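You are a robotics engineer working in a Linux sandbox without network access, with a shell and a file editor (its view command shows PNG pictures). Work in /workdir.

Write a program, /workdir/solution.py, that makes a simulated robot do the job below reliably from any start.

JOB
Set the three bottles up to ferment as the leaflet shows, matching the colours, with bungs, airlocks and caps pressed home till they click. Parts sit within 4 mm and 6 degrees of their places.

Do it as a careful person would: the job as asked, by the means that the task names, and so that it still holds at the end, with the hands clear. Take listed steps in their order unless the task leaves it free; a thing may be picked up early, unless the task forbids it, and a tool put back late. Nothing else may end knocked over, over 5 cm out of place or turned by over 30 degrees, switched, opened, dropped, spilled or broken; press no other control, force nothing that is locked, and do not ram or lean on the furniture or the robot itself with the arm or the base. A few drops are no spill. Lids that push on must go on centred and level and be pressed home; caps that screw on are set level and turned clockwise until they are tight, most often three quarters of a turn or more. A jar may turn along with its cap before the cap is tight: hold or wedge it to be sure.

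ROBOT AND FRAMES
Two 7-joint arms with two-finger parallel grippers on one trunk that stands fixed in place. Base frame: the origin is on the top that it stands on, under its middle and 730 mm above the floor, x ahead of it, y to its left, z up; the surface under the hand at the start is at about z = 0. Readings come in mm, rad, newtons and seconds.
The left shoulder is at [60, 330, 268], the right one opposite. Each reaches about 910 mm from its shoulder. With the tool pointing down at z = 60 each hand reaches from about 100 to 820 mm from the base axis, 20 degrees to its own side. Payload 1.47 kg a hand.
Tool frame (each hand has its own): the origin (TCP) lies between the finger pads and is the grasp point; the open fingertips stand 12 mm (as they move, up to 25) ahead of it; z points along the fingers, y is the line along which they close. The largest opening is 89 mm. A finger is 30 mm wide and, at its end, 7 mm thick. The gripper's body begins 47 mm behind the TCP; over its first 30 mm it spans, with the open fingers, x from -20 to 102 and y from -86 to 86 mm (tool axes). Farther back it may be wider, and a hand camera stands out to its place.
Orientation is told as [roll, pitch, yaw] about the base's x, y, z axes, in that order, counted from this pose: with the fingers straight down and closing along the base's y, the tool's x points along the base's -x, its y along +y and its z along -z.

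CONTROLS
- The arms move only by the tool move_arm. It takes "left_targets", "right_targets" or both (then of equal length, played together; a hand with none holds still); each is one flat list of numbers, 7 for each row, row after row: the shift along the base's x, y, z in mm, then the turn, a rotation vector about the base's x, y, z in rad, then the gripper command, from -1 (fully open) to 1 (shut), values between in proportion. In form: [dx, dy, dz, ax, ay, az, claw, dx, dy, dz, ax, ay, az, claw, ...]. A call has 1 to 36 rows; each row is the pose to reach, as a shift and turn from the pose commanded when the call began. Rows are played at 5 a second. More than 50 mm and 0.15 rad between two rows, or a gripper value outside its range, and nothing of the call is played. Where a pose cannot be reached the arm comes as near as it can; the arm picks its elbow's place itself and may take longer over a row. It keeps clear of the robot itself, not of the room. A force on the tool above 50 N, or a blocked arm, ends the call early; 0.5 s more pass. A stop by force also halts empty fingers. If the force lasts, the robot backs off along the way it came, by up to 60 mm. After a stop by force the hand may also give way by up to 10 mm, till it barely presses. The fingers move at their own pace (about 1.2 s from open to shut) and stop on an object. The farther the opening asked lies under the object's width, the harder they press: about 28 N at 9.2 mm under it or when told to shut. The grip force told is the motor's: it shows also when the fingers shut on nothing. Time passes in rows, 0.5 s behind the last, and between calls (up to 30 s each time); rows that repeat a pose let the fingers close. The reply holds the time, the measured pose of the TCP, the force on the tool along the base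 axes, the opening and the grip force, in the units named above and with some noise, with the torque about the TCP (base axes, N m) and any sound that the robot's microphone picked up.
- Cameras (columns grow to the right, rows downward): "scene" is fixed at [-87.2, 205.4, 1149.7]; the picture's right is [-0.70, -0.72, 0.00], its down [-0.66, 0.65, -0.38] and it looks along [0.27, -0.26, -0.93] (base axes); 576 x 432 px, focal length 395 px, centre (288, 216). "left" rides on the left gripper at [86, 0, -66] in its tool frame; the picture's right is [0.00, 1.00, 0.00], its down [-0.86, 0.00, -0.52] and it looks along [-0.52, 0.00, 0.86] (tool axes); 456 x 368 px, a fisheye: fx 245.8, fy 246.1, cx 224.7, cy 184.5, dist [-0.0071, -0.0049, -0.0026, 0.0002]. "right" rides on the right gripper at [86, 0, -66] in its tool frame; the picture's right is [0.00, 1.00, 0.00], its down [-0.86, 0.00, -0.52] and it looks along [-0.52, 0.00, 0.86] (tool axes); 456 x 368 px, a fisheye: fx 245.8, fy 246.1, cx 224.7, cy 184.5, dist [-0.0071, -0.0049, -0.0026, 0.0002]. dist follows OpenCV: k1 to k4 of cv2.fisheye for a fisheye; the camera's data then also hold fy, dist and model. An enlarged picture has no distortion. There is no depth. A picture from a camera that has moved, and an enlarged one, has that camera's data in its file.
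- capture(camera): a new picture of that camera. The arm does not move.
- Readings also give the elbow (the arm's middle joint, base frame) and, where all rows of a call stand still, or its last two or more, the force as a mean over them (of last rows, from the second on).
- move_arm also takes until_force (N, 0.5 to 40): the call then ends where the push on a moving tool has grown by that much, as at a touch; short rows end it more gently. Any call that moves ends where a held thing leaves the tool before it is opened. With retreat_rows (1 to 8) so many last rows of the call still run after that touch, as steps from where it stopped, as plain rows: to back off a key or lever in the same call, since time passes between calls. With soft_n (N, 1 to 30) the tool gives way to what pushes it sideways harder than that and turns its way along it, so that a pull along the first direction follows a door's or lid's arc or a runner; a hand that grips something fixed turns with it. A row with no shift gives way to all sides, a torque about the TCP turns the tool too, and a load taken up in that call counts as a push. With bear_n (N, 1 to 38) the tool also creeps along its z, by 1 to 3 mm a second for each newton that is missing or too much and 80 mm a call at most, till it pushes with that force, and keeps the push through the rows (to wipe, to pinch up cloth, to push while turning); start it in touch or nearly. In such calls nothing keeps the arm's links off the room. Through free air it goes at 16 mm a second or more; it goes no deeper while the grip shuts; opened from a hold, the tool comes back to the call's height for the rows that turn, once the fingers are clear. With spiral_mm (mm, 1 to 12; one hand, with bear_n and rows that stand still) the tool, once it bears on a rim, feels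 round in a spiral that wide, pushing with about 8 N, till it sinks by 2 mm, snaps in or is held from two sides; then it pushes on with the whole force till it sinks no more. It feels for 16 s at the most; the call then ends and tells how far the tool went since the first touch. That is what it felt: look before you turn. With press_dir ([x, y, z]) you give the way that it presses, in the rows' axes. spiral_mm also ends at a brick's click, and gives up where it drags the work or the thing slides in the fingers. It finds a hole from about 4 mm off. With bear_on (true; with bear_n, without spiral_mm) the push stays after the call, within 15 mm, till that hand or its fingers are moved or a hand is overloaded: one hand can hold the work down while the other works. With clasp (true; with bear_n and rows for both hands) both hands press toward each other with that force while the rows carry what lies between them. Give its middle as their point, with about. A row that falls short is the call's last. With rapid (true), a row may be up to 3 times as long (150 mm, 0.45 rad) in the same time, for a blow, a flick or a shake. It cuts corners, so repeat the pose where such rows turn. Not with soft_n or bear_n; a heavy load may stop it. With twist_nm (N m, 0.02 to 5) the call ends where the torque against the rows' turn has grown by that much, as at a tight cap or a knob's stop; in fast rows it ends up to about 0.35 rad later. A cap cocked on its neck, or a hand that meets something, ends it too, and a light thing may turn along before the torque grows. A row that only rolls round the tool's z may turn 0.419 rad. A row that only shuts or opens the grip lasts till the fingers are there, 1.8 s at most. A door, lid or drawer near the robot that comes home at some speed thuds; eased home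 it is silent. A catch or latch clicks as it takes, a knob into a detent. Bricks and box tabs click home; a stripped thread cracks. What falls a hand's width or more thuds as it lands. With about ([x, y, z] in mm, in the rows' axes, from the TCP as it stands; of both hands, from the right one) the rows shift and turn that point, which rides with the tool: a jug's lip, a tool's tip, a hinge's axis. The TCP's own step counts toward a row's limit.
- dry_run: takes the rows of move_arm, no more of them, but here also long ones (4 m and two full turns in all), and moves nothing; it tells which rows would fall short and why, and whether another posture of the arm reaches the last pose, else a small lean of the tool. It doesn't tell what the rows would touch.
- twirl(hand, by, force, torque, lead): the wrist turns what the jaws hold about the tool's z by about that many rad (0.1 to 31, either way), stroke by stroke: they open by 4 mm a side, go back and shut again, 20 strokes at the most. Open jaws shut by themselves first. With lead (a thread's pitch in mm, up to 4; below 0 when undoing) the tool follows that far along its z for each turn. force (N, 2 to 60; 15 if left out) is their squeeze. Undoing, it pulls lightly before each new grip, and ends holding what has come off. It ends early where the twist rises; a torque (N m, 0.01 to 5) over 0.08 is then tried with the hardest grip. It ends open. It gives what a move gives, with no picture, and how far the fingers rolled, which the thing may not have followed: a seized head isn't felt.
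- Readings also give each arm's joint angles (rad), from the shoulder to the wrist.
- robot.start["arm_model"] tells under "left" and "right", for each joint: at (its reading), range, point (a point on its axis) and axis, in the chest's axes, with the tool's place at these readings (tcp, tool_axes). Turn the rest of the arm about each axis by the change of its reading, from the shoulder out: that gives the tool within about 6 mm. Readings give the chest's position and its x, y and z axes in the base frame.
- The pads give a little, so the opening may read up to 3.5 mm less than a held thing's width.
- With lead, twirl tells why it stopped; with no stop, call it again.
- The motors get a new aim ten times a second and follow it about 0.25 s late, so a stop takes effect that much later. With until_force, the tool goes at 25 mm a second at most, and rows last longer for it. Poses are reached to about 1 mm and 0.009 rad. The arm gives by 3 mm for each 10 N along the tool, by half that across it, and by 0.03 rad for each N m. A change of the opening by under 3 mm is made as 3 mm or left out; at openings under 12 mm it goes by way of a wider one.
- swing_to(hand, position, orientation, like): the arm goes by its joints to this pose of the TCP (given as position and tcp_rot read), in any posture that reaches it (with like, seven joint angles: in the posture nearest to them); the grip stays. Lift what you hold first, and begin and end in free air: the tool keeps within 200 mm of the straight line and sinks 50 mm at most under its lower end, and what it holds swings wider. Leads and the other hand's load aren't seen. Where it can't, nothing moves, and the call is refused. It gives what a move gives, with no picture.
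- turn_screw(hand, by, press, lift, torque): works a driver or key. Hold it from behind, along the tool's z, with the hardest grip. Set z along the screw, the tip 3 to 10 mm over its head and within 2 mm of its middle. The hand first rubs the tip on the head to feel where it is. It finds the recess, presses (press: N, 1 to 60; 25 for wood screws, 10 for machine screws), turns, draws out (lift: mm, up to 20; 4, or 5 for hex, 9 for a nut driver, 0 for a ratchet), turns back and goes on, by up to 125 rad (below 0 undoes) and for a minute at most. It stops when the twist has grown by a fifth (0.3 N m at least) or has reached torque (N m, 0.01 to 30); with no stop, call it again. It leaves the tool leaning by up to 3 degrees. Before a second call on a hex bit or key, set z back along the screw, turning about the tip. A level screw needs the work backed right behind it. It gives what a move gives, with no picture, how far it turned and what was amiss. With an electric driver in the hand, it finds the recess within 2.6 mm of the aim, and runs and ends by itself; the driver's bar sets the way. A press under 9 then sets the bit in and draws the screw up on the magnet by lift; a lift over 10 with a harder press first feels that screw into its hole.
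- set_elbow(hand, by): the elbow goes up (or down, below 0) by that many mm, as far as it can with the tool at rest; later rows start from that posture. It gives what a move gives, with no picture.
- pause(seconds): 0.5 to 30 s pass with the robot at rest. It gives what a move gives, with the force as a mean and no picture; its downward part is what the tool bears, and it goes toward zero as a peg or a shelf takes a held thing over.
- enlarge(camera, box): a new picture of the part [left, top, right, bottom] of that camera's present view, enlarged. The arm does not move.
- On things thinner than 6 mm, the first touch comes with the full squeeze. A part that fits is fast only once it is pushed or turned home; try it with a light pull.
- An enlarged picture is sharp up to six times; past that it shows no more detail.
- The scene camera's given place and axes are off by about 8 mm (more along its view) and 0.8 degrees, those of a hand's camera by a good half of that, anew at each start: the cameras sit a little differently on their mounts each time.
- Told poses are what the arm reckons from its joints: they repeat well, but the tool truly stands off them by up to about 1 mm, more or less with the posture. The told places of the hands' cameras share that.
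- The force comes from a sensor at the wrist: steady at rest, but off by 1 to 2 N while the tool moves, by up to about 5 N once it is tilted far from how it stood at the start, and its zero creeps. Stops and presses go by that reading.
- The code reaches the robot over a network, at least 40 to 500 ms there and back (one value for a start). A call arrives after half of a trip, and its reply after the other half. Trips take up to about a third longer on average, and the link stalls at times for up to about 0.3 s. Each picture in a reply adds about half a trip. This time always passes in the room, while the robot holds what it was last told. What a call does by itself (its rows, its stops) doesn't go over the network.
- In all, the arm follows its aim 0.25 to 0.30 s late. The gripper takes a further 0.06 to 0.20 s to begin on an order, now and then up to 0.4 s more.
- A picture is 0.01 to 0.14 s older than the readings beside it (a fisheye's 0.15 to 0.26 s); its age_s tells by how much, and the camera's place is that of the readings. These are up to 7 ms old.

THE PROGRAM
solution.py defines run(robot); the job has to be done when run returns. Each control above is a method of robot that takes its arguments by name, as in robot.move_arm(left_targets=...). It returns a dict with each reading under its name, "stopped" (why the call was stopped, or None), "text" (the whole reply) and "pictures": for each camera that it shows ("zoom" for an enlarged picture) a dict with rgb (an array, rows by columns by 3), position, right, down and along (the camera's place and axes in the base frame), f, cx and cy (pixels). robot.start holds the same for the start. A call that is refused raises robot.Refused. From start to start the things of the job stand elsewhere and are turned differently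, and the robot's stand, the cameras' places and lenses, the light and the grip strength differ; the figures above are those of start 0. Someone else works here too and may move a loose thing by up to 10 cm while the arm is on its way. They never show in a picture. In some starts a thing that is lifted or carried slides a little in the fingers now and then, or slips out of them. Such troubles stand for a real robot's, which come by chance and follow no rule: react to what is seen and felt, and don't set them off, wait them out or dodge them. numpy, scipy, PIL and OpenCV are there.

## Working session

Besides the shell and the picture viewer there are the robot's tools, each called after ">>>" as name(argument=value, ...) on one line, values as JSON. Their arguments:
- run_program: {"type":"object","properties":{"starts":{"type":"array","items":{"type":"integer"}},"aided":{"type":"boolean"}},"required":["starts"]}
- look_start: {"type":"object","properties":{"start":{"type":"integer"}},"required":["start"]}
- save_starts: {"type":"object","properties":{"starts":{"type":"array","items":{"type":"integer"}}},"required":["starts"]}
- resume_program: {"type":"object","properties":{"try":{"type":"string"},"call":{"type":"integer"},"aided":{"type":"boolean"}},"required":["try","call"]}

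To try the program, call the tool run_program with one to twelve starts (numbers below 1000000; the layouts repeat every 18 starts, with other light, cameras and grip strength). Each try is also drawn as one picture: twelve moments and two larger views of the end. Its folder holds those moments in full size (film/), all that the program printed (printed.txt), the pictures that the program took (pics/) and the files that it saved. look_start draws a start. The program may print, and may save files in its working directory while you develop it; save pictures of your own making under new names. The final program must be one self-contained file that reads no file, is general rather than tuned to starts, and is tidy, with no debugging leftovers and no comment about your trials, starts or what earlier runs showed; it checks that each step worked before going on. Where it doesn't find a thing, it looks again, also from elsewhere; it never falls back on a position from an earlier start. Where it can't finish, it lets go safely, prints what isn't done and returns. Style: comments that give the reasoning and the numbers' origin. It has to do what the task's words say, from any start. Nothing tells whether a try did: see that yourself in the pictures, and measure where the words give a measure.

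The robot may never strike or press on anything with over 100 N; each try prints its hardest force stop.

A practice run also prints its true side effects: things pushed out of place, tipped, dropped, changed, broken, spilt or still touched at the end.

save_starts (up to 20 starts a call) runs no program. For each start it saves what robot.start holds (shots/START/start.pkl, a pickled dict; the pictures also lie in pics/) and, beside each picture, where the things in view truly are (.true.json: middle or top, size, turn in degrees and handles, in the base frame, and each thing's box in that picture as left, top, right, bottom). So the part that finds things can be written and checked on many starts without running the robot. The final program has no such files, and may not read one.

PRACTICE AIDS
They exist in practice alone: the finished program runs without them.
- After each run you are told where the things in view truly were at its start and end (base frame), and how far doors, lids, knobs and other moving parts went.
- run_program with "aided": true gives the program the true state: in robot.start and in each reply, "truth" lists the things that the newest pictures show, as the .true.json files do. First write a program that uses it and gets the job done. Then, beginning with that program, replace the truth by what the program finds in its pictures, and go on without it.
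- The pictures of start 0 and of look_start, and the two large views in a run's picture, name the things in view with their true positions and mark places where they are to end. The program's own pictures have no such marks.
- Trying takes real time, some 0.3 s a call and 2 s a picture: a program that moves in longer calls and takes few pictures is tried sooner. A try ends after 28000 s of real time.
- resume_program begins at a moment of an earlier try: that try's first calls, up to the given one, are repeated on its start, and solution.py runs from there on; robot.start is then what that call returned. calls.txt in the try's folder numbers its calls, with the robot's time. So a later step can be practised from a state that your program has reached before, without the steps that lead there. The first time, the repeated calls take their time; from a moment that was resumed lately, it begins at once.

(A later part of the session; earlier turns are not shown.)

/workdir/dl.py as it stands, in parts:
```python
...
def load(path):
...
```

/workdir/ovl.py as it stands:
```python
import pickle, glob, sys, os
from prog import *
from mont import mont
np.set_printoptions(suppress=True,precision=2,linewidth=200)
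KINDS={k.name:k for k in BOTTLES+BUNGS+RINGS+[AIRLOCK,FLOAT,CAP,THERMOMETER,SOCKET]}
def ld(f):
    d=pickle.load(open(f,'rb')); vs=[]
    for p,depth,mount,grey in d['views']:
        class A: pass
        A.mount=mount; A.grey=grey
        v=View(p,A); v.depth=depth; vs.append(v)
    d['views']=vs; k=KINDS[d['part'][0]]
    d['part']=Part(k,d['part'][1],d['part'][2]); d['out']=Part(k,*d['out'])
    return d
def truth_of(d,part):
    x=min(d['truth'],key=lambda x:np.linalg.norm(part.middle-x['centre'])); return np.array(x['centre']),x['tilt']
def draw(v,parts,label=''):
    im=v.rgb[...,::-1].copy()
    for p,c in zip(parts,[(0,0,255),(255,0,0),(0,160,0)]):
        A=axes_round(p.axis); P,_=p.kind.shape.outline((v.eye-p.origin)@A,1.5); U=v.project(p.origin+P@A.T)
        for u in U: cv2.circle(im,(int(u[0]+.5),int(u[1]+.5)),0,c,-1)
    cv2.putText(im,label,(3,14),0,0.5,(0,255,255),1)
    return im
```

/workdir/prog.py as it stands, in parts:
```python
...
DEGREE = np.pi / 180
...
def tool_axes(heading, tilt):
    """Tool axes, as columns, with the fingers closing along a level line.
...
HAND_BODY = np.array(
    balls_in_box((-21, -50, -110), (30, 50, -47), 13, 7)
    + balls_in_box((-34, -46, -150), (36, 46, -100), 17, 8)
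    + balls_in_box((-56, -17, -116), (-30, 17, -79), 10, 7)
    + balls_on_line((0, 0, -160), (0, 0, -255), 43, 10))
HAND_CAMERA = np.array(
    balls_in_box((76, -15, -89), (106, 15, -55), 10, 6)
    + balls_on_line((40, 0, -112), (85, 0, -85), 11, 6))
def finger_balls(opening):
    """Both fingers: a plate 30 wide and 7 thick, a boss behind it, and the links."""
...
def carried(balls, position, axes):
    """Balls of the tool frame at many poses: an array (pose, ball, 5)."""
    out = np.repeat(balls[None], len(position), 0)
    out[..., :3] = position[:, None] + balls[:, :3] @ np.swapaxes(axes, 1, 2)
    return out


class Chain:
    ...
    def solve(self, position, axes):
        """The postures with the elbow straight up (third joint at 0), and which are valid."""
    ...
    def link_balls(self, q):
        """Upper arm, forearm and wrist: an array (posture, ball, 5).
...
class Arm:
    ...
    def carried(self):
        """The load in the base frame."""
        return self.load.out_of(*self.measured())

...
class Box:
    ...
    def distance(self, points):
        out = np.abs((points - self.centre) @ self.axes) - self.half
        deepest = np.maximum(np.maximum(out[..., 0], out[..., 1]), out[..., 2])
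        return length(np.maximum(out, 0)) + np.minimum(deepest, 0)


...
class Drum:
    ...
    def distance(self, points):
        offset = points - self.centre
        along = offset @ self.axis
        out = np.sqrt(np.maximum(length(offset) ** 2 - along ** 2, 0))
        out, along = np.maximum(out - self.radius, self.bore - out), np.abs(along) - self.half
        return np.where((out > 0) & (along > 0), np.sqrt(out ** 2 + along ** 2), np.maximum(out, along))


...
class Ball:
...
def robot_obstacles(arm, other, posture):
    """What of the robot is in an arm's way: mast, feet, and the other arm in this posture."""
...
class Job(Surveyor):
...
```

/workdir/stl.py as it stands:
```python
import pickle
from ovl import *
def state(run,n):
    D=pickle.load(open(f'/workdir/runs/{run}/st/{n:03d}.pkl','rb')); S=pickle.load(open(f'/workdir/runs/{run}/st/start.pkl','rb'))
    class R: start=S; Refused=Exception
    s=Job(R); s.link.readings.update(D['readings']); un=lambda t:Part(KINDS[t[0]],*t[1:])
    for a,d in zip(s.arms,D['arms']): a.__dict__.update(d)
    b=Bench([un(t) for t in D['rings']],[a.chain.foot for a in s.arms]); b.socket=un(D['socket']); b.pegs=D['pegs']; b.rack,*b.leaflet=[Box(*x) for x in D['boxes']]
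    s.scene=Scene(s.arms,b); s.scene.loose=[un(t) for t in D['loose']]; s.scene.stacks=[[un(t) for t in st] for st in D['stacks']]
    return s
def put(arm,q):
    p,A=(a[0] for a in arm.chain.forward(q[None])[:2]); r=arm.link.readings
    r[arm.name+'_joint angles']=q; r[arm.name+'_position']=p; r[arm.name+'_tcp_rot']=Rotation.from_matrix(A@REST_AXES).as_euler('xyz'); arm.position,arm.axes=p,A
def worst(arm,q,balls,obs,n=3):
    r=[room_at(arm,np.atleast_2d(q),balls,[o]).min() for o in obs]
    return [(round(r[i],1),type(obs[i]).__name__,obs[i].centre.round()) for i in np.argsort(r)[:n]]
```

```bash
cd /workdir && cat > t11.py <<'EOF'
from stl import *
import re
o,S=pickle.load(open('runs/019_start1/dry.pkl','rb'))
class R: start=S; Refused=Exception
j=Job(R); a=j.left
for name,st,en,h,t,w,r,ql,qr in o:
    m=re.search(r'\(row (\d+): ([^;]*);',r['text']); k=int(m.group(1))
    if k==1: continue
    p=np.linspace(st,en,36)[k-2]; A=tool_axes(h*DEGREE,t*DEGREE)
    q,v=a.chain.solve(p[None],A[None])
    obs=robot_obstacles(a,j.right,qr)
    groups={'fing':carried(finger_balls(w),p[None],A[None]),'body':carried(HAND_BODY,p[None],A[None]),'cam':carried(HAND_CAMERA,p[None],A[None]),'links':a.chain.link_balls(q)[:,9:]}
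    own=[Ball(b[:3],b[3]+10) for b in a.chain.link_balls(q)[0,:7]]
    res=[]
    for g,b in groups.items():
        for oo in obs+(own if g!='links' else []):
            d=oo.distance(b[0,:,:3])-b[0,:,3]+(10 if isinstance(oo,Ball) else 0); i=d.argmin()
            res.append((round(float(d[i])),g,((b[0,i,:3]-p)@A).round().astype(int).tolist(),type(oo).__name__,oo.centre.round().astype(int).tolist()))
    res.sort(key=lambda x:x[0]); print(name,p.round(),h,t,m.group(2)[-12:],*res[:2],q[0,[1,3]])
EOF
OMP_NUM_THREADS=1 python3 t11.py | tr -d "'" 
```

```text
rfoot [  99. -152.   30.] 45 0 he other arm (5, body, [0, 0, -255], Ball, [81, -242, 313]) (17, body, [0, 0, -223], Ball, [107, -259, 268]) [0.37 2.19]
rfoot [  99. -152.   30.] 0 0 he other arm (5, body, [0, 0, -255], Ball, [81, -242, 313]) (17, body, [0, 0, -223], Ball, [107, -259, 268]) [0.37 2.19]
rfoot [  99. -152.   30.] -45 0 he other arm (5, body, [0, 0, -255], Ball, [81, -242, 313]) (17, body, [0, 0, -223], Ball, [107, -259, 268]) [0.37 2.19]
rfoot [  99. -152.   30.] -100 0 he other arm (5, body, [0, 0, -255], Ball, [81, -242, 313]) (17, body, [0, 0, -223], Ball, [107, -259, 268]) [0.37 2.19]
rfoot [  99. -152.   30.] -150 0 he other arm (5, body, [0, 0, -255], Ball, [81, -242, 313]) (17, body, [0, 0, -223], Ball, [107, -259, 268]) [0.37 2.19]
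rfoot [  84. -219.   30.] -100 30 robots body (-14, links, [5, 82, -357], Box, [-75, 0, 450]) (5, cam, [96, 5, -65], Drum, [60, -330, 158]) [0.48 2.14]
rfoot [  78. -246.   30.] -100 45 robots body (-37, links, [52, 102, -315], Box, [-75, 0, 450]) (6, cam, [96, 5, -65], Drum, [60, -330, 158]) [0.52 2.03]
rfoot [  82. -231.   30.] 45 -20 he other arm (1, body, [0, 0, -223], Ball, [107, -259, 268]) (7, fing, [-12, 28, 19], Drum, [60, -330, 6]) [0.5  2.05]
rfoot [  82. -231.   30.] 45 -40 robots body (9, fing, [-7, 27, 19], Drum, [60, -330, 6]) (19, fing, [-11, 28, 19], Drum, [60, -330, 158]) [0.51 2.08]
rfoot [  99. -152.  110.] 45 0 he other arm (-6, body, [0, 0, -255], Ball, [55, -225, 359]) (1, body, [0, 0, -192], Ball, [81, -242, 313]) [0.2  2.15]
rfoot [ 101. -145.  110.] 0 0 he other arm (2, body, [0, 0, -255], Ball, [55, -225, 359]) (9, body, [0, 0, -192], Ball, [81, -242, 313]) [0.18 2.18]
rfoot [  99. -152.  110.] -45 0 he other arm (-6, body, [0, 0, -255], Ball, [55, -225, 359]) (1, body, [0, 0, -192], Ball, [81, -242, 313]) [0.2  2.15]
rfoot [  99. -152.  110.] -100 0 he other arm (-6, body, [0, 0, -255], Ball, [55, -225, 359]) (1, body, [0, 0, -192], Ball, [81, -242, 313]) [0.2  2.15]
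rfoot [  97. -160.  110.] -100 30 he other arm (7, links, [-32, 69, -247], Box, [-75, 0, 450]) (12, cam, [96, -5, -79], Ball, [107, -259, 268]) [0.09 2.48]
rfoot [  90. -192.  110.] -100 45 he other arm (-29, links, [20, 109, -316], Box, [-75, 0, 450]) (7, cam, [96, -5, -65], Ball, [107, -259, 268]) [0.19 2.28]
rfoot [  90. -195.  110.] 45 -20 he other arm (9, body, [-17, 29, -133], Ball, [107, -259, 268]) (20, body, [0, 0, -192], Ball, [81, -242, 313]) [0.23 2.18]
rfoot [  83. -227.  110.] 45 -40 he other arm (11, body, [-46, 7, -106], Ball, [107, -259, 268]) (23, fing, [-11, 27, 19], Drum, [60, -330, 158]) [0.3  2.15]
mast [71.  0. 30.] 0 0 robots body (-30, body, [-46, -7, -98], Box, [-30, 0, 75]) (11, fing, [-12, 28, -11], Box, [-30, 0, 75]) [-0.01  2.75]
mast [87.  0. 30.] -45 0 robots body (-13, fing, [0, 62, -51], Box, [-30, 0, 75]) (-8, body, [-17, 29, -117], Box, [-30, 0, 75]) [-0.01  2.75]
mast [107.   0.  30.] -90 0 robots body (-11, fing, [0, 62, -51], Box, [-30, 0, 75]) (12, body, [-8, 37, -97], Box, [-30, 0, 75]) [-0.    2.74]
mast [66.  0. 30.] 0 -20 robots body (-2, body, [-46, -7, -89], Box, [-30, 0, 75]) (0, fing, [-12, 28, 19], Box, [-30, 0, 75]) [0.04 2.67]
mast [77.  0. 30.] -150 0 robots body (-30, cam, [58, 0, -101], Box, [-30, 0, 75]) (-16, body, [19, 29, -117], Box, [-30, 0, 75]) [-0.01  2.75]
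mast [82.  0. 30.] -150 30 robots body (-20, cam, [96, 5, -65], Box, [-30, 0, 75]) (2, fing, [11, 28, 19], Box, [-30, 0, 75]) [0.01 2.75]
own [149. 177.  30.] -60 0 robots body (-6, links, [-123, -34, -323], Drum, [60, 330, 158]) (73, body, [-46, 7, -106], Drum, [60, 330, 158]) [-0.68  3.27]
own [149. 177.  30.] 0 0 robots body (-6, links, [-33, -123, -323], Drum, [60, 330, 158]) (68, fing, [0, -62, -51], Drum, [60, 330, 158]) [-0.68  3.27]
own [149. 177.  30.] 30 0 robots body (-6, links, [34, -123, -323], Drum, [60, 330, 158]) (56, fing, [0, -62, -51], Drum, [60, 330, 158]) [-0.68  3.27]
own [105. 252.  30.] -60 -20 robots body (-1, links, [-151, -34, -296], Drum, [60, 330, 158]) (10, fing, [-12, 27, 19], Drum, [60, 330, 6]) [-0.76  3.26]
own [157. 164.  30.] -60 20 robots body (-54, links, [-72, 1, -243], Drum, [60, 330, 158]) (14, body, [0, 0, -255], Drum, [60, 330, 158]) [-0.9   3.52]
own [126. 217. 110.] -60 0 he shoulder) (-6, links, [-76, 0, -247], Drum, [60, 330, 158]) (27, body, [-46, 7, -89], Drum, [60, 330, 158]) [-1.59  3.26]
own [126. 217. 110.] 0 0 he shoulder) (-6, links, [-38, -66, -247], Drum, [60, 330, 158]) (24, fing, [0, -62, -51], Drum, [60, 330, 158]) [-1.59  3.26]
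own [128. 212. 110.] 30 0 robots body (-5, links, [0, -76, -247], Drum, [60, 330, 158]) (15, fing, [0, -62, -51], Drum, [60, 330, 158]) [-1.53  3.25]
own [105. 252. 110.] -60 -20 robots body (19, body, [-46, 7, -89], Drum, [60, 330, 158]) (26, fing, [-12, 27, 19], Drum, [60, 330, 158]) [-1.12  3.13]
own [180. 124. 110.] -60 20 he shoulder) (-13, links, [-76, 0, -247], Drum, [60, 330, 158]) (66, body, [0, 0, -255], Drum, [60, 330, 158]) [-1.17  3.3 ]
```

```bash
cd /workdir && cat > show.sh <<'EOF'
#!/bin/bash
awk -F'[][]' -v a=$2 -v b=$3 '$2>=a && $2<=b' /workdir/runs/$1/log.txt | sed 's/STOP stopped in row \([0-9]*\) ([a-z]* hand): the force on the tool changed by as much as was asked; the commanded pose now l[a-z]* */TOUCH\1 /; s/ uf=None//; s/ rot 0.0//; s/ t=[0-9.]*//; s/  */ /g' | grep -v "move \[0. 0. 0.\].*g=0\.[0-9] " | cut -c1-${4:-190}
EOF
chmod +x show.sh; cd runs/018_start1; grep -n "MISHAP\|REFUS" log.txt | cut -c1-150; n=$(grep REFUS log.txt | head -1 | tr -d '[' | cut -d']' -f1); ../../show.sh 018_start1 $((n-3)) $((n+4)); grep "== next_move" log.txt | cut -c1-200 | tail -12;  ../../show.sh 018_start1 192 203
```

```text
205:[208] MISHAP in fetch the green bung is not in the fingers
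430:[392] REFUSED swing_to swing_to was refused: it found no way there; nothing moved
633:[546] MISHAP in fetch the cap is not where it was
[389] R move [0. 0. 0.] at [ 430.5 -140.5 30.8] w=32.0 g=22.4 F=[0.3, -0.5, 0.0] 
[390] R move [ 0. 0. 95.6] at [ 430.2 -140.5 126. ] w=32.0 g=22.0 F=[0.1, 0.0, 0.1] 
[391] FIT measure_load airlock sup 0.96 d=[-0.4 0.3 0.4] dang=0.1 o=[478.4 -83.7 111.8] tilt=90.2 | vs airlock [-0.7 0.1 0.7] tilt 90
[391] FIT measure_load airlock sup 0.96 d=[-0.4 0.3 0.6] dang=0.6 o=[478.4 -83.7 112.3] tilt=90.7 | vs airlock [-0.7 0.1 0.8] tilt 90
[391] == fetch 12s True
[392] REFUSED swing_to swing_to was refused: it found no way there; nothing moved
[393] R swing to [463.3 99.8 300.7] at [463.3 100.2 300.5] w=32.0 g=22.6 F=[0.8, 0.3, 0.0] 
[394] R swing to [403.4 92.7 327.2] at [403. 92.7 327.3] w=32.0 g=22.9 F=[1.0, 0.0, 0.4] 
[395] R move [0. 0. 0.] at [403.3 92.7 327.4] w=32.0 g=22.3 F=[0.9, 0.1, 0.2] 
[396] FIT measure_load airlock sup 0.72 d=[-0.5 -0.4 -0.1] dang=0.1 o=[390.9 99.9 252.8] tilt=0.3 | vs airlock [ 0.8 -1. -0.7] tilt 0
[396] FIT measure_load airlock sup 0.71 d=[-0.7 -0.2 -0.1] dang=0.8 o=[390.3 100.3 252.8] tilt=0.5 | vs airlock [ 0.6 -0.8 -0.7] tilt 0
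[396] FIT measure_seat yellow bung sup 0.78 d=[-0.2 0.3 -0.4] dang=0.0 o=[390.7 100.2 153.6] tilt=0.0 | vs yellow bung [ 0.7 0.2 -0.4] tilt 0
[284] == next_move 0s left purple bung [239.7 403.7  14.8] -> 0 [390.7 205.2 170. ] cost 5.8 head/tilt [array([ 15., -15.]), array([-105.,  -15.])] contact 22 hc 0.0
[323] == next_move 13s left airlock [189.9  -6.2  15.9] -> 0 [390.9 206.6 201.5] cost 8.2 head/tilt [array([-130.,   45.]), array([-120.,  -45.])] contact 60 hc 0.0
[351] == next_move 9s right airlock [ 438.1 -377.5   16.2] -> 2 [391.5  -4.  201.5] cost 8.8 head/tilt [array([-121.,   45.]), array([-30., -45.])] contact 60 hc 0.0
[380] == next_move 4s right airlock [ 453.1 -112.7   15.8] -> 1 [390.9  99.9 201.5] cost 11.9 head/tilt [array([48., 45.]), array([-30., -45.])] contact 60 hc 1.5
[412] == next_move 8s right float [141.5 115.6  23.5] -> 1 [390.6 100.1 227.5] cost 3.6 head/tilt [array([0., 0.]), array([0., 0.])] contact 42 hc 0.0
[433] == next_move 4s left float [503.  160.1  23.3] -> 0 [391.5 206.7 227.5] cost 4.1 head/tilt [array([-75.,   0.]), array([0., 0.])] contact 42 hc 0.0
[456] == next_move 2s right float [321.6  98.   23.5] -> 2 [391.1  -4.8 227.5] cost 6.5 head/tilt [array([-180.,  -15.]), array([-30., -15.])] contact 42 hc 1.5
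[480] == next_move 6s left cap [ 225.1 -228.5    7.5] -> 1 [390.7  99.6 239.5] cost 3.9 head/tilt [array([15.,  0.]), array([-90.,   0.])] contact 8 hc 0.0
[515] == next_move 4s left cap [ 209.4 -330.8    7.2] -> 2 [390.8  -4.7 239.5] cost 6.3 head/tilt [array([-135.,   15.]), array([-90.,  15.])] contact 8 hc 1.5
[541] == next_move 7s left cap [ 480.3 -134.1   18. ] -> None [220.   30.   19.3] cost 19.9 head/tilt [array([-138.,   33.]), array([-113.,    0.])] contact 8 hc 1.0
[595] == next_move 0s left cap [ 482.6 -133.9    7.6] -> 0 [391.  206.1 239.5] cost 3.4 head/tilt [array([-180.,    0.]), array([0., 0.])] contact 8 hc 0.0
[631] == next_move 0s right thermometer [ 382.9 -340.5   83.4] -> 3 [390.4 -71.   89.5] cost 3.3 head/tilt [array([-15., -15.]), array([-45., -15.])] contact 135 hc 0.0
[193] L move [ 0. 0. 71.6] at [390.2 99. 267.1] w=42.9 g=0.1 F=[0.2, 0.0, 0.0] 
[194] FIT check_placed yellow bung sup 0.91 d=[-0.4 -0.3 -0.7] dang=0.0 o=[390.5 99.6 154.3] tilt=0.0 | vs yellow bung [ 0.5 0.6 -0.7] tilt 0
[196] L move [ 1.3 0.3 -53. ] rot 1.8 at [392.1 99.9 214.2] w=13.9 g=0.0 F=[-0.2, 0.1, 0.0] 
[197] L move [ 0. 0. -38.] uf=22 at [392.7 99.5 210.6] w=13.9 g=0.0 F=[0.0, -0.1, 0.4] TOUCH10 
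[198] L move [-1.8 0.4 3.4] rot 0.4 at [389.8 99.8 213.7] w=13.9 g=0.0 F=[0.2, 0.1, -0.3] 
[199] L move [ 0. 0. -38.] uf=33 at [392.7 98.1 209.5] w=13.9 g=0.1 F=[-0.2, 0.0, 0.1] TOUCH20 HEARD snap
[200] L move [ 0. 0. 57.5] at [392.3 98. 267.4] w=13.9 g=0.0 F=[-0.3, 0.1, -0.2] 
[200] == press 10s None
[200] == next_move 0s left green bung [588.8 397.2 15. ] -> 2 [390.6 -4.9 170. ] cost 2.5 head/tilt [array([15., 0.]), array([0., 0.])] contact 22 hc 0.0
[202] L swing to [588.8 397.2 122. ] at [588.6 398. 121.9] w=38.9 g=0.1 F=[-0.4, -0.2, -0.6] 
```

```bash
cd /workdir && ./show.sh 018_start1 203 209; ./show.sh 018_start1 413 432 170; ./show.sh 018_start1 486 546 170 | grep -v swing
```

```text
[204] FIT review green bung sup 0.98 d=[ 0.4 -1. -0. ] dang=0.0 o=[589.3 396.2 -0. ] tilt=0.0 | vs green bung [ 1.3 0.2 -0. ] tilt 0
[205] L move [ 0.4 -1. -54. ] at [589.2 396.3 67.9] w=38.9 g=0.0 F=[-0.3, -0.2, -0.1] 
[206] FIT fetch green bung sup 0.48 d=[-0. -0. -0.] dang=0.0 o=[589.2 396.2 -0. ] tilt=0.0 | vs green bung [38.2 69.2 -0. ] tilt 0
[207] L move [ -0. -0. -27.4] uf=6 at [589.4 396.1 40.1] w=38.9 g=0.1 F=[0.3, 0.1, 0.1] 
[208] MISHAP in fetch the green bung is not in the fingers
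[209] L move [ 0. 0. 81.4] at [589. 396.4 122.1] w=20.8 g=0.1 F=[0.0, 0.1, -0.2] 
[414] R swing to [393. 103.3 305.3] at [393.3 103.8 305.2] w=30.7 g=0.2 F=[0.4, -0.1, 0.2] 
[415] R swing to [141.4 115.6 122. ] at [141.2 116. 121.6] w=30.7 g=0.1 F=[0.4, 0.3, 0.0] 
[417] FIT review float sup 0.86 d=[ 0.2 -0.9 -0.1] dang=0.0 o=[141.7 114.7 -0.1] tilt=0.0 | vs airlock float [-0.3 -0.3 -0.6] tilt 0
[418] R move [ 0.2 -0.8 -37.1] at [141.6 114.2 84.7] w=30.7 g=0.0 F=[0.4, -0.2, -0.2] 
[419] FIT fetch float sup 0.92 d=[-0. 0. -0.2] dang=0.0 o=[141.6 114.8 -0.3] tilt=0.0 | vs airlock float [-0.4 -0.2 -0.8] tilt 0
[420] R move [ -0. 0. -23.2] uf=6 at [142. 114.6 61.4] w=30.7 g=0.0 F=[0.3, -0.1, 0.1] 
[421] R move [0. 0. 0.] at [142. 114.6 61.4] w=21.4 g=22.9 F=[0.1, -0.1, 0.2] 
[422] R move [ 0. 0. 60.3] at [141.3 115. 122. ] w=21.4 g=22.5 F=[0.2, 0.3, 0.1] 
[422] == fetch 10s True
[423] R swing to [390.5 100.1 348. ] at [390.8 99.7 348.2] w=21.4 g=23.3 F=[0.5, -0.2, 0.0] 
[424] R move [0. 0. 0.] at [390.3 100. 347.8] w=21.4 g=22.8 F=[0.4, -0.1, 0.1] 
[425] FIT measure_load float sup 0.92 d=[-0.1 -0. -0.2] dang=0.2 o=[389.8 100.1 285.9] tilt=0.2 | vs airlock float [-0.1 0. -0.6] tilt 0
[425] FIT measure_load float sup 0.96 d=[ 0.1 -0.1 -0.5] dang=1.4 o=[389.4 100.1 285.6] tilt=1.4 | vs airlock float [ 0. 0. -0.9] tilt 0
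[425] FIT measure_seat airlock sup 0.86 d=[ 0.2 -0.5 -0.2] dang=0.0 o=[390.8 99.6 161.8] tilt=0.0 | vs airlock [-0.2 -0.4 -0.7] tilt 0
[426] R move [ 1. -0.5 -34.9] at [391.9 99.7 312.5] w=21.4 g=22.4 F=[0.4, -0.1, 0.0] 
[427] FIT measure_load float sup 0.97 d=[-0.4 -0.2 0.1] dang=0.2 o=[390.9 99.6 250.7] tilt=0.4 | vs airlock float [-0.9 -0.5 -0.8] tilt 0
[427] FIT measure_load float sup 0.97 d=[-0.2 -0.2 0.4] dang=1.1 o=[390.8 99.6 251. ] tilt=1.3 | vs airlock float [-0.7 -0.5 -0.5] tilt 0
[427] FIT measure_seat airlock sup 0.82 d=[-0.1 -0. -0.3] dang=0.0 o=[390.7 99.6 161.7] tilt=0.0 | vs airlock [-0.3 -0.4 -0.8] tilt 0
[428] R move [-0.2 -0. -7.7] at [391.3 99.2 305.4] w=21.4 g=22.2 F=[0.3, -0.5, -0.1] 
[429] R move [ 0.4 0.5 -0.6] at [392. 99.8 305.4] w=21.4 g=22.8 F=[0.4, -0.6, 0.0] 
[430] R move [ 0. 0. -39.6] uf=5 at [391.8 100.1 264.9] w=21.4 g=22.4 F=[0.7, 0.3, -0.2] 
[430] == insert 10s None
[432] R move [ 0. 0. 82.8] at [391.2 99.9 348. ] w=30.7 g=0.0 F=[0.4, 0.3, 0.0] 
[489] FIT review cap sup 0.96 d=[-0.3 1.3 -0.1] dang=0.0 o=[ 224.8 -227.2 -0.1] tilt=0.0 | vs dust cap [ 0.8 0.8 -0.6] tilt 0
[489] FIT review cap sup 0.98 d=[ 0.4 1.3 -0.2] dang=0.0 o=[ 209.4 -330.8 -0.3] tilt=0.0 | vs dust cap [ 1.4 0.2 -0.8] tilt 0
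[490] L move [ -0.3 1.3 -69.1] at [ 224.9 -227.1 53.3] w=47.2 g=0.0 F=[0.3, -0.1, -0.2] 
[491] FIT fetch cap sup 0.91 d=[-0.1 -0.3 -0.1] dang=0.0 o=[ 224.7 -227.5 -0.2] tilt=0.0 | vs dust cap [ 0.7 0.5 -0.7] tilt 0
[492] L move [ -0.1 -0.3 -26.1] uf=6 at [ 224.7 -227.5 27.4] w=47.2 g=0.0 F=[0.4, -0.2, -0.1] 
[493] L move [0. 0. 0.] at [ 224.7 -227.5 27.5] w=38.9 g=23.8 F=[0.3, -0.2, 0.6] 
[494] L move [ 0. 0. 95.2] at [ 224.6 -227.6 122.3] w=38.9 g=23.1 F=[0.6, -0.5, -0.5] 
[494] == fetch 16s True
[497] L move [0. 0. 0.] at [391.1 99.7 329.7] w=38.9 g=23.4 F=[0.5, -0.4, -0.2] 
[498] FIT measure_load cap sup 0.74 d=[-0.1 0.7 0.3] dang=0.0 o=[391. 100.3 302.3] tilt=0.2 | vs dust cap [-0. 0.3 -0.2] tilt 0
[498] FIT measure_load cap sup 0.82 d=[-0.1 2. -0.6] dang=0.3 o=[390.9 101.5 301.4] tilt=0.5 | vs dust cap [-0.1 1.6 -1.1] tilt 0
[498] FIT measure_seat airlock sup 0.97 d=[0.1 0.6 0.1] dang=0.0 o=[390.8 100.1 162.1] tilt=0.0 | vs airlock [-0.2 0.1 -0.4] tilt 0
[499] L move [ -0.2 -0.1 -51.3] at [390.4 100. 277.4] w=38.9 g=23.2 F=[0.6, -0.4, -0.3] 
[500] FIT measure_load cap sup 0.81 d=[0.2 0.6 0. ] dang=0.1 o=[390.4 101.2 250. ] tilt=0.3 | vs dust cap [ 0.4 0.2 -0.5] tilt 0
[500] FIT measure_load cap sup 0.79 d=[ 0.2 1.2 -0.5] dang=0.0 o=[390.5 101.8 249.4] tilt=0.2 | vs dust cap [ 0.5 0.8 -1.1] tilt 0
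[500] FIT measure_seat airlock sup 0.96 d=[0. 0. 0.1] dang=0.0 o=[390.8 100.1 162.1] tilt=0.0 | vs airlock [-0.2 0.1 -0.4] tilt 0
[501] L move [ 0.4 -1. -7. ] at [391. 98.9 270.9] w=38.9 g=23.3 F=[0.4, -0.4, -0.6] 
[502] L move [ 0. 0. -15.5] uf=5 at [391.5 98.4 265.4] w=38.9 g=23.8 F=[0.6, -0.5, -0.1] TOUCH5 
[503] L move [-0.7 0.6 13. ] at [390.2 99.1 278. ] w=38.9 g=23.3 F=[0.5, -0.1, -0.4] 
[504] FIT measure_load cap sup 0.81 d=[0. 0.3 0.3] dang=0.1 o=[390.2 100.6 250.8] tilt=0.2 | vs dust cap [0.3 0.7 0.3] tilt 2
[504] FIT measure_load cap sup 0.78 d=[ 0. 0.9 -0.4] dang=2.0 o=[390.3 101.5 250.2] tilt=1.7 | vs dust cap [ 0.3 1.3 -0.3] tilt 2
[504] FIT measure_seat airlock sup 0.95 d=[ 0. 0.1 -0. ] dang=0.0 o=[390.9 100.2 162. ] tilt=0.0 | vs airlock [-0.1 0.2 -0.5] tilt 0
[505] L move [ 0.6 -0.4 -7.8] at [390.2 99. 270.9] w=38.9 g=23.1 F=[0.5, -0.3, -0.3] 
[506] L move [ 0.6 -0.3 -0.7] at [390.9 98.1 269.7] w=38.9 g=23.5 F=[0.6, -0.5, -0.2] 
[507] L move [-0.1 0.6 0.5] at [391.9 99.1 271. ] w=38.9 g=23.1 F=[0.8, -0.6, -0.4] 
[508] L move [ 0. 0. -15.8] uf=5 at [391.6 98.8 259.2] w=38.9 g=23.5 F=[0.1, -0.2, 0.8] TOUCH6 
[508] == insert 20s None
[510] L move [ 0. 0. 69.8] at [391. 98.9 328.5] w=47.5 g=0.1 F=[0.5, -0.3, -0.2] 
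[511] FIT check_placed cap sup 0.98 d=[ 0.4 0.3 -0.9] dang=0.0 o=[391.2 100.5 231.1] tilt=0.0 | vs dust cap [ 0.2 0.5 -0.4] tilt 0
[513] L move [ -0.7 1.4 -53. ] rot 0.4 at [390.1 100.5 275.8] w=13.5 g=0.0 F=[0.5, -0.4, -0.1] 
[514] L move [ 0. 0. -38.] uf=22 at [393.2 98.5 270.9] w=13.5 g=0.0 F=[0.3, -0.2, 0.5] TOUCH12 HEARD snap
[515] L move [ 0. 0. 58.1] at [393.1 98.7 329.2] w=13.5 g=0.0 F=[0.4, -0.4, -0.7] 
[515] == press 5s None
[515] == next_move 4s left cap [ 209.4 -330.8 7.2] -> 2 [390.8 -4.7 239.5] cost 6.3 head/tilt [array([-135., 15.]), array([-90., 15.])] contact 8 hc 1.5
[519] FIT review cap sup 0.84 d=[-1.3 0. -0. ] dang=0.0 o=[ 208.1 -330.8 -0.3] tilt=0.0 | vs dust cap [ 0.1 0.2 -0.8] tilt 0
[520] L move [ -1.3 0. -72.4] at [ 212.4 -327.2 52.5] w=47.5 g=0.1 F=[-0.2, 0.1, -0.8] 
[521] FIT fetch cap sup 0.92 d=[-0. 0.1 0. ] dang=0.0 o=[ 208.1 -330.7 -0.3] tilt=0.0 | vs dust cap [ 0.1 0.3 -0.8] tilt 0
[522] L move [ -0. 0.1 -23.7] uf=6 at [ 212.2 -326.6 28.9] w=47.5 g=0.1 F=[-0.5, -0.1, -0.6] 
[523] L move [0. 0. 0.] at [ 212.2 -326.6 28.8] w=38.9 g=23.3 F=[-0.5, -0.2, -0.4] 
[524] L move [ 0. 0. 96.1] at [ 212. -326.9 125.1] w=38.9 g=23.1 F=[-0.5, 0.3, -0.4] 
[524] == fetch 11s True
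[526] L move [0. 0. 0.] at [390.7 1.2 332. ] w=38.9 g=23.7 F=[0.3, -0.6, -0.5] 
[527] FIT measure_load cap sup 0.76 d=[ 0.1 0. -0.3] dang=0.0 o=[390.8 -4.7 302.6] tilt=0.2 | vs dust cap [-0.2 0.4 -0.9] tilt 0
[527] FIT measure_load cap sup 0.78 d=[ 0.1 0.4 -0.9] dang=1.5 o=[390.8 -4.5 302.1] tilt=1.6 | vs dust cap [-0.2 0.7 -1.4] tilt 0
[527] FIT measure_seat airlock sup 0.93 d=[0.3 0.4 0. ] dang=0.0 o=[391. -4.3 162. ] tilt=0.0 | vs airlock [ 0. 0.7 -0.5] tilt 0
[528] L move [ 0.3 0.4 -51.6] at [390.8 1. 281. ] w=38.9 g=23.0 F=[0.1, -0.3, 0.3] 
[529] FIT measure_load cap sup 0.83 d=[ 0.1 0.1 -0.2] dang=0.1 o=[391. -4.8 251.4] tilt=0.2 | vs dust cap [-0. 0.2 -1.1] tilt 0
[529] FIT measure_load cap sup 0.85 d=[ 0.2 0.4 -0.6] dang=1.5 o=[391.1 -4.7 251.1] tilt=1.7 | vs dust cap [ 0. 0.5 -1.4] tilt 0
[529] FIT measure_seat airlock sup 0.90 d=[ 0. -0.1 0. ] dang=0.0 o=[391.1 -4.3 162. ] tilt=0.0 | vs airlock [ 0.1 0.7 -0.5] tilt 0
[530] L move [ 0.1 0.4 -8.4] at [391.4 1.9 272.3] w=38.9 g=23.4 F=[0.4, -0.2, -0.5] 
[531] L move [-0.5 -0.5 0.3] at [390.4 1. 272.2] w=38.9 g=23.8 F=[0.5, -0.1, -0.5] 
[532] L move [0.5 0.4 0.4] at [391.3 1.8 272.4] w=38.9 g=23.9 F=[0.2, -0.2, -0.3] 
[533] L move [ 0. 0. -14.8] uf=5 at [391.5 1.7 260.5] w=38.9 g=23.2 F=[-0.5, 0.1, 3.5] 
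[533] == insert 11s None
[535] L move [ 0. 0. 74.2] at [391. 1.6 332.2] w=47.9 g=0.1 F=[0.3, 0.2, -0.3] 
[536] FIT check_placed cap sup 0.99 d=[ 0.3 -0.3 -0.4] dang=0.0 o=[391.4 -4.6 231.6] tilt=0.0 | vs dust cap [0.4 0.4 0.1] tilt 0
[539] L move [ -0. 0. -38.] at [390.9 -4.2 275.9] w=13.9 g=0.0 F=[0.4, -0.3, 0.1] 
[540] L move [ 0. 0. -38.] uf=22 at [392. -5.4 270.6] w=13.9 g=0.1 F=[0.3, -0.2, 0.3] TOUCH12 HEARD snap
[541] L move [ 0. 0. 43.4] at [391. -4.4 314.4] w=13.9 g=0.0 F=[0.7, -0.3, -0.1] 
[541] == press 6s None
[541] == next_move 7s left cap [ 480.3 -134.1 18. ] -> None [220. 30. 19.3] cost 19.9 head/tilt [array([-138., 33.]), array([-113., 0.])] contact 8 hc 1.0
[546] FIT review cap sup 0.28 d=[ 1.7 -1.3 -0. ] dang=2.5 o=[ 476.2 -140.1 19.3] tilt=90.0 | vs dust cap [-0. -0.4 11.3] tilt 0
[546] FIT review cap sup 0.75 d=[ 1.5 -0.7 -4.8] dang=3.4 o=[ 477.3 -138.7 17.7] tilt=126.8 | vs dust cap [-0.2 0.3 5.2] tilt 0
[546] MISHAP in fetch the cap is not where it was
```

```bash
cd /workdir && cat > sup.py <<'EOF'
import sys,re,glob,collections,numpy as np
D=collections.defaultdict(dict)
for pat in sys.argv[1:]:
  for f in glob.glob(f'/workdir/runs/{pat}*/log.txt'):
    for l in open(f):
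        m=re.match(r'\[(\d+)\]\s+FIT (\w+) (.*?) sup ([\d.]+)',l)
        if m:
            k=(m.group(2),m.group(3).split()[-1]); key=(f,m.group(1),m.group(3),l.split('| vs')[0].split('o=[')[1][:3] if k[0]=='review' else ''); D[k][key]=max(D[k].get(key,0),float(m.group(4)))
for k in sorted(D):
    v=np.sort(list(D[k].values())); print(*k,len(v),'low',v[:6],'median',np.median(v).round(2))
EOF
python3 sup.py 018; grep "== survey" runs/018_start1/log.txt | sed -n 2p | cut -c1-700
```

```text
check_placed airlock 6 low [0.41 0.57 0.69 0.69 0.84 0.97] median 0.69
check_placed bottle 6 low [0.7  0.71 0.76 0.78 0.83 0.86] median 0.77
check_placed bung 6 low [0.8  0.91 0.91 0.93 0.96 1.  ] median 0.92
check_placed cap 3 low [0.94 0.98 0.99] median 0.98
check_placed float 5 low [0.45 0.46 0.48 0.52 0.53] median 0.48
check_placed thermometer 1 low [0.7] median 0.7
fetch airlock 9 low [0.61 0.72 0.77 0.83 0.88 0.91] median 0.88
fetch bottle 6 low [0.82 0.83 0.87 0.92 0.92 0.94] median 0.9
fetch bung 7 low [0.48 0.92 0.93 0.94 0.96 0.96] median 0.94
fetch cap 10 low [0.52 0.91 0.92 0.93 0.95 0.96] median 0.96
fetch float 6 low [0.91 0.92 0.95 0.95 0.96 0.98] median 0.95
fetch thermometer 1 low [0.76] median 0.76
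measure_load airlock 22 low [0.72 0.73 0.73 0.8  0.81 0.81] median 0.84
measure_load bottle 12 low [0.87 0.88 0.9  0.92 0.92 0.92] median 0.92
measure_load bung 16 low [0.72 0.77 0.78 0.83 0.85 0.87] median 0.88
measure_load cap 14 low [0.65 0.66 0.68 0.78 0.81 0.81] median 0.81
measure_load float 10 low [0.92 0.94 0.96 0.96 0.96 0.97] median 0.96
measure_load thermometer 2 low [0.85 0.89] median 0.87
measure_seat airlock 18 low [0.67 0.76 0.76 0.78 0.78 0.79] median 0.83
measure_seat bottle 16 low [0.77 0.81 0.83 0.84 0.88 0.92] median 0.96
measure_seat bung 12 low [0.75 0.77 0.78 0.79 0.8  0.82] median 0.88
measure_seat ring 12 low [0.56 0.56 0.58 0.6  0.61 0.61] median 0.62
measure_seat socket 2 low [0.99 1.  ] median 1.0
review airlock 13 low [0.65 0.66 0.67 0.7  0.73 0.76] median 0.88
review bottle 7 low [0.76 0.85 0.88 0.9  0.92 0.93] median 0.9
review bung 12 low [0.9  0.91 0.91 0.93 0.94 0.95] median 0.96
review cap 30 low [0.72 0.75 0.75 0.84 0.85 0.88] median 0.94
review float 14 low [0.85 0.86 0.86 0.93 0.93 0.93] median 0.94
review thermometer 2 low [0.72 0.77] median 0.74
[257] == survey 45s purple bung[239.7 403.7  14.8]/0 green bung[551.3 328.1  14.8]/0 float[502.5 161.7  23.4]/0 float[142.  114.1  23.5]/0 float[321.6  98.   23.5]/0 cap[ 225.1 -228.5    7.5]/0 cap[ 209.1 -332.1    7.4]/0 cap[ 480.7 -133.4   19.5]/115 thermometer[ 382.9 -340.5   83.3]/0 airlock[ 453.1 -112.7   15.8]/90 airlock[ 438.1 -377.5   16.2]/90 airlock[189.9  -6.2  15.9]/90 mounts [array([ 1.1, -1.9, -2.8, -0.1,  0.2, -0.1]), array([ 2.6, -2.5,  0.2, -0.2,  0. , -0.2])]
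```

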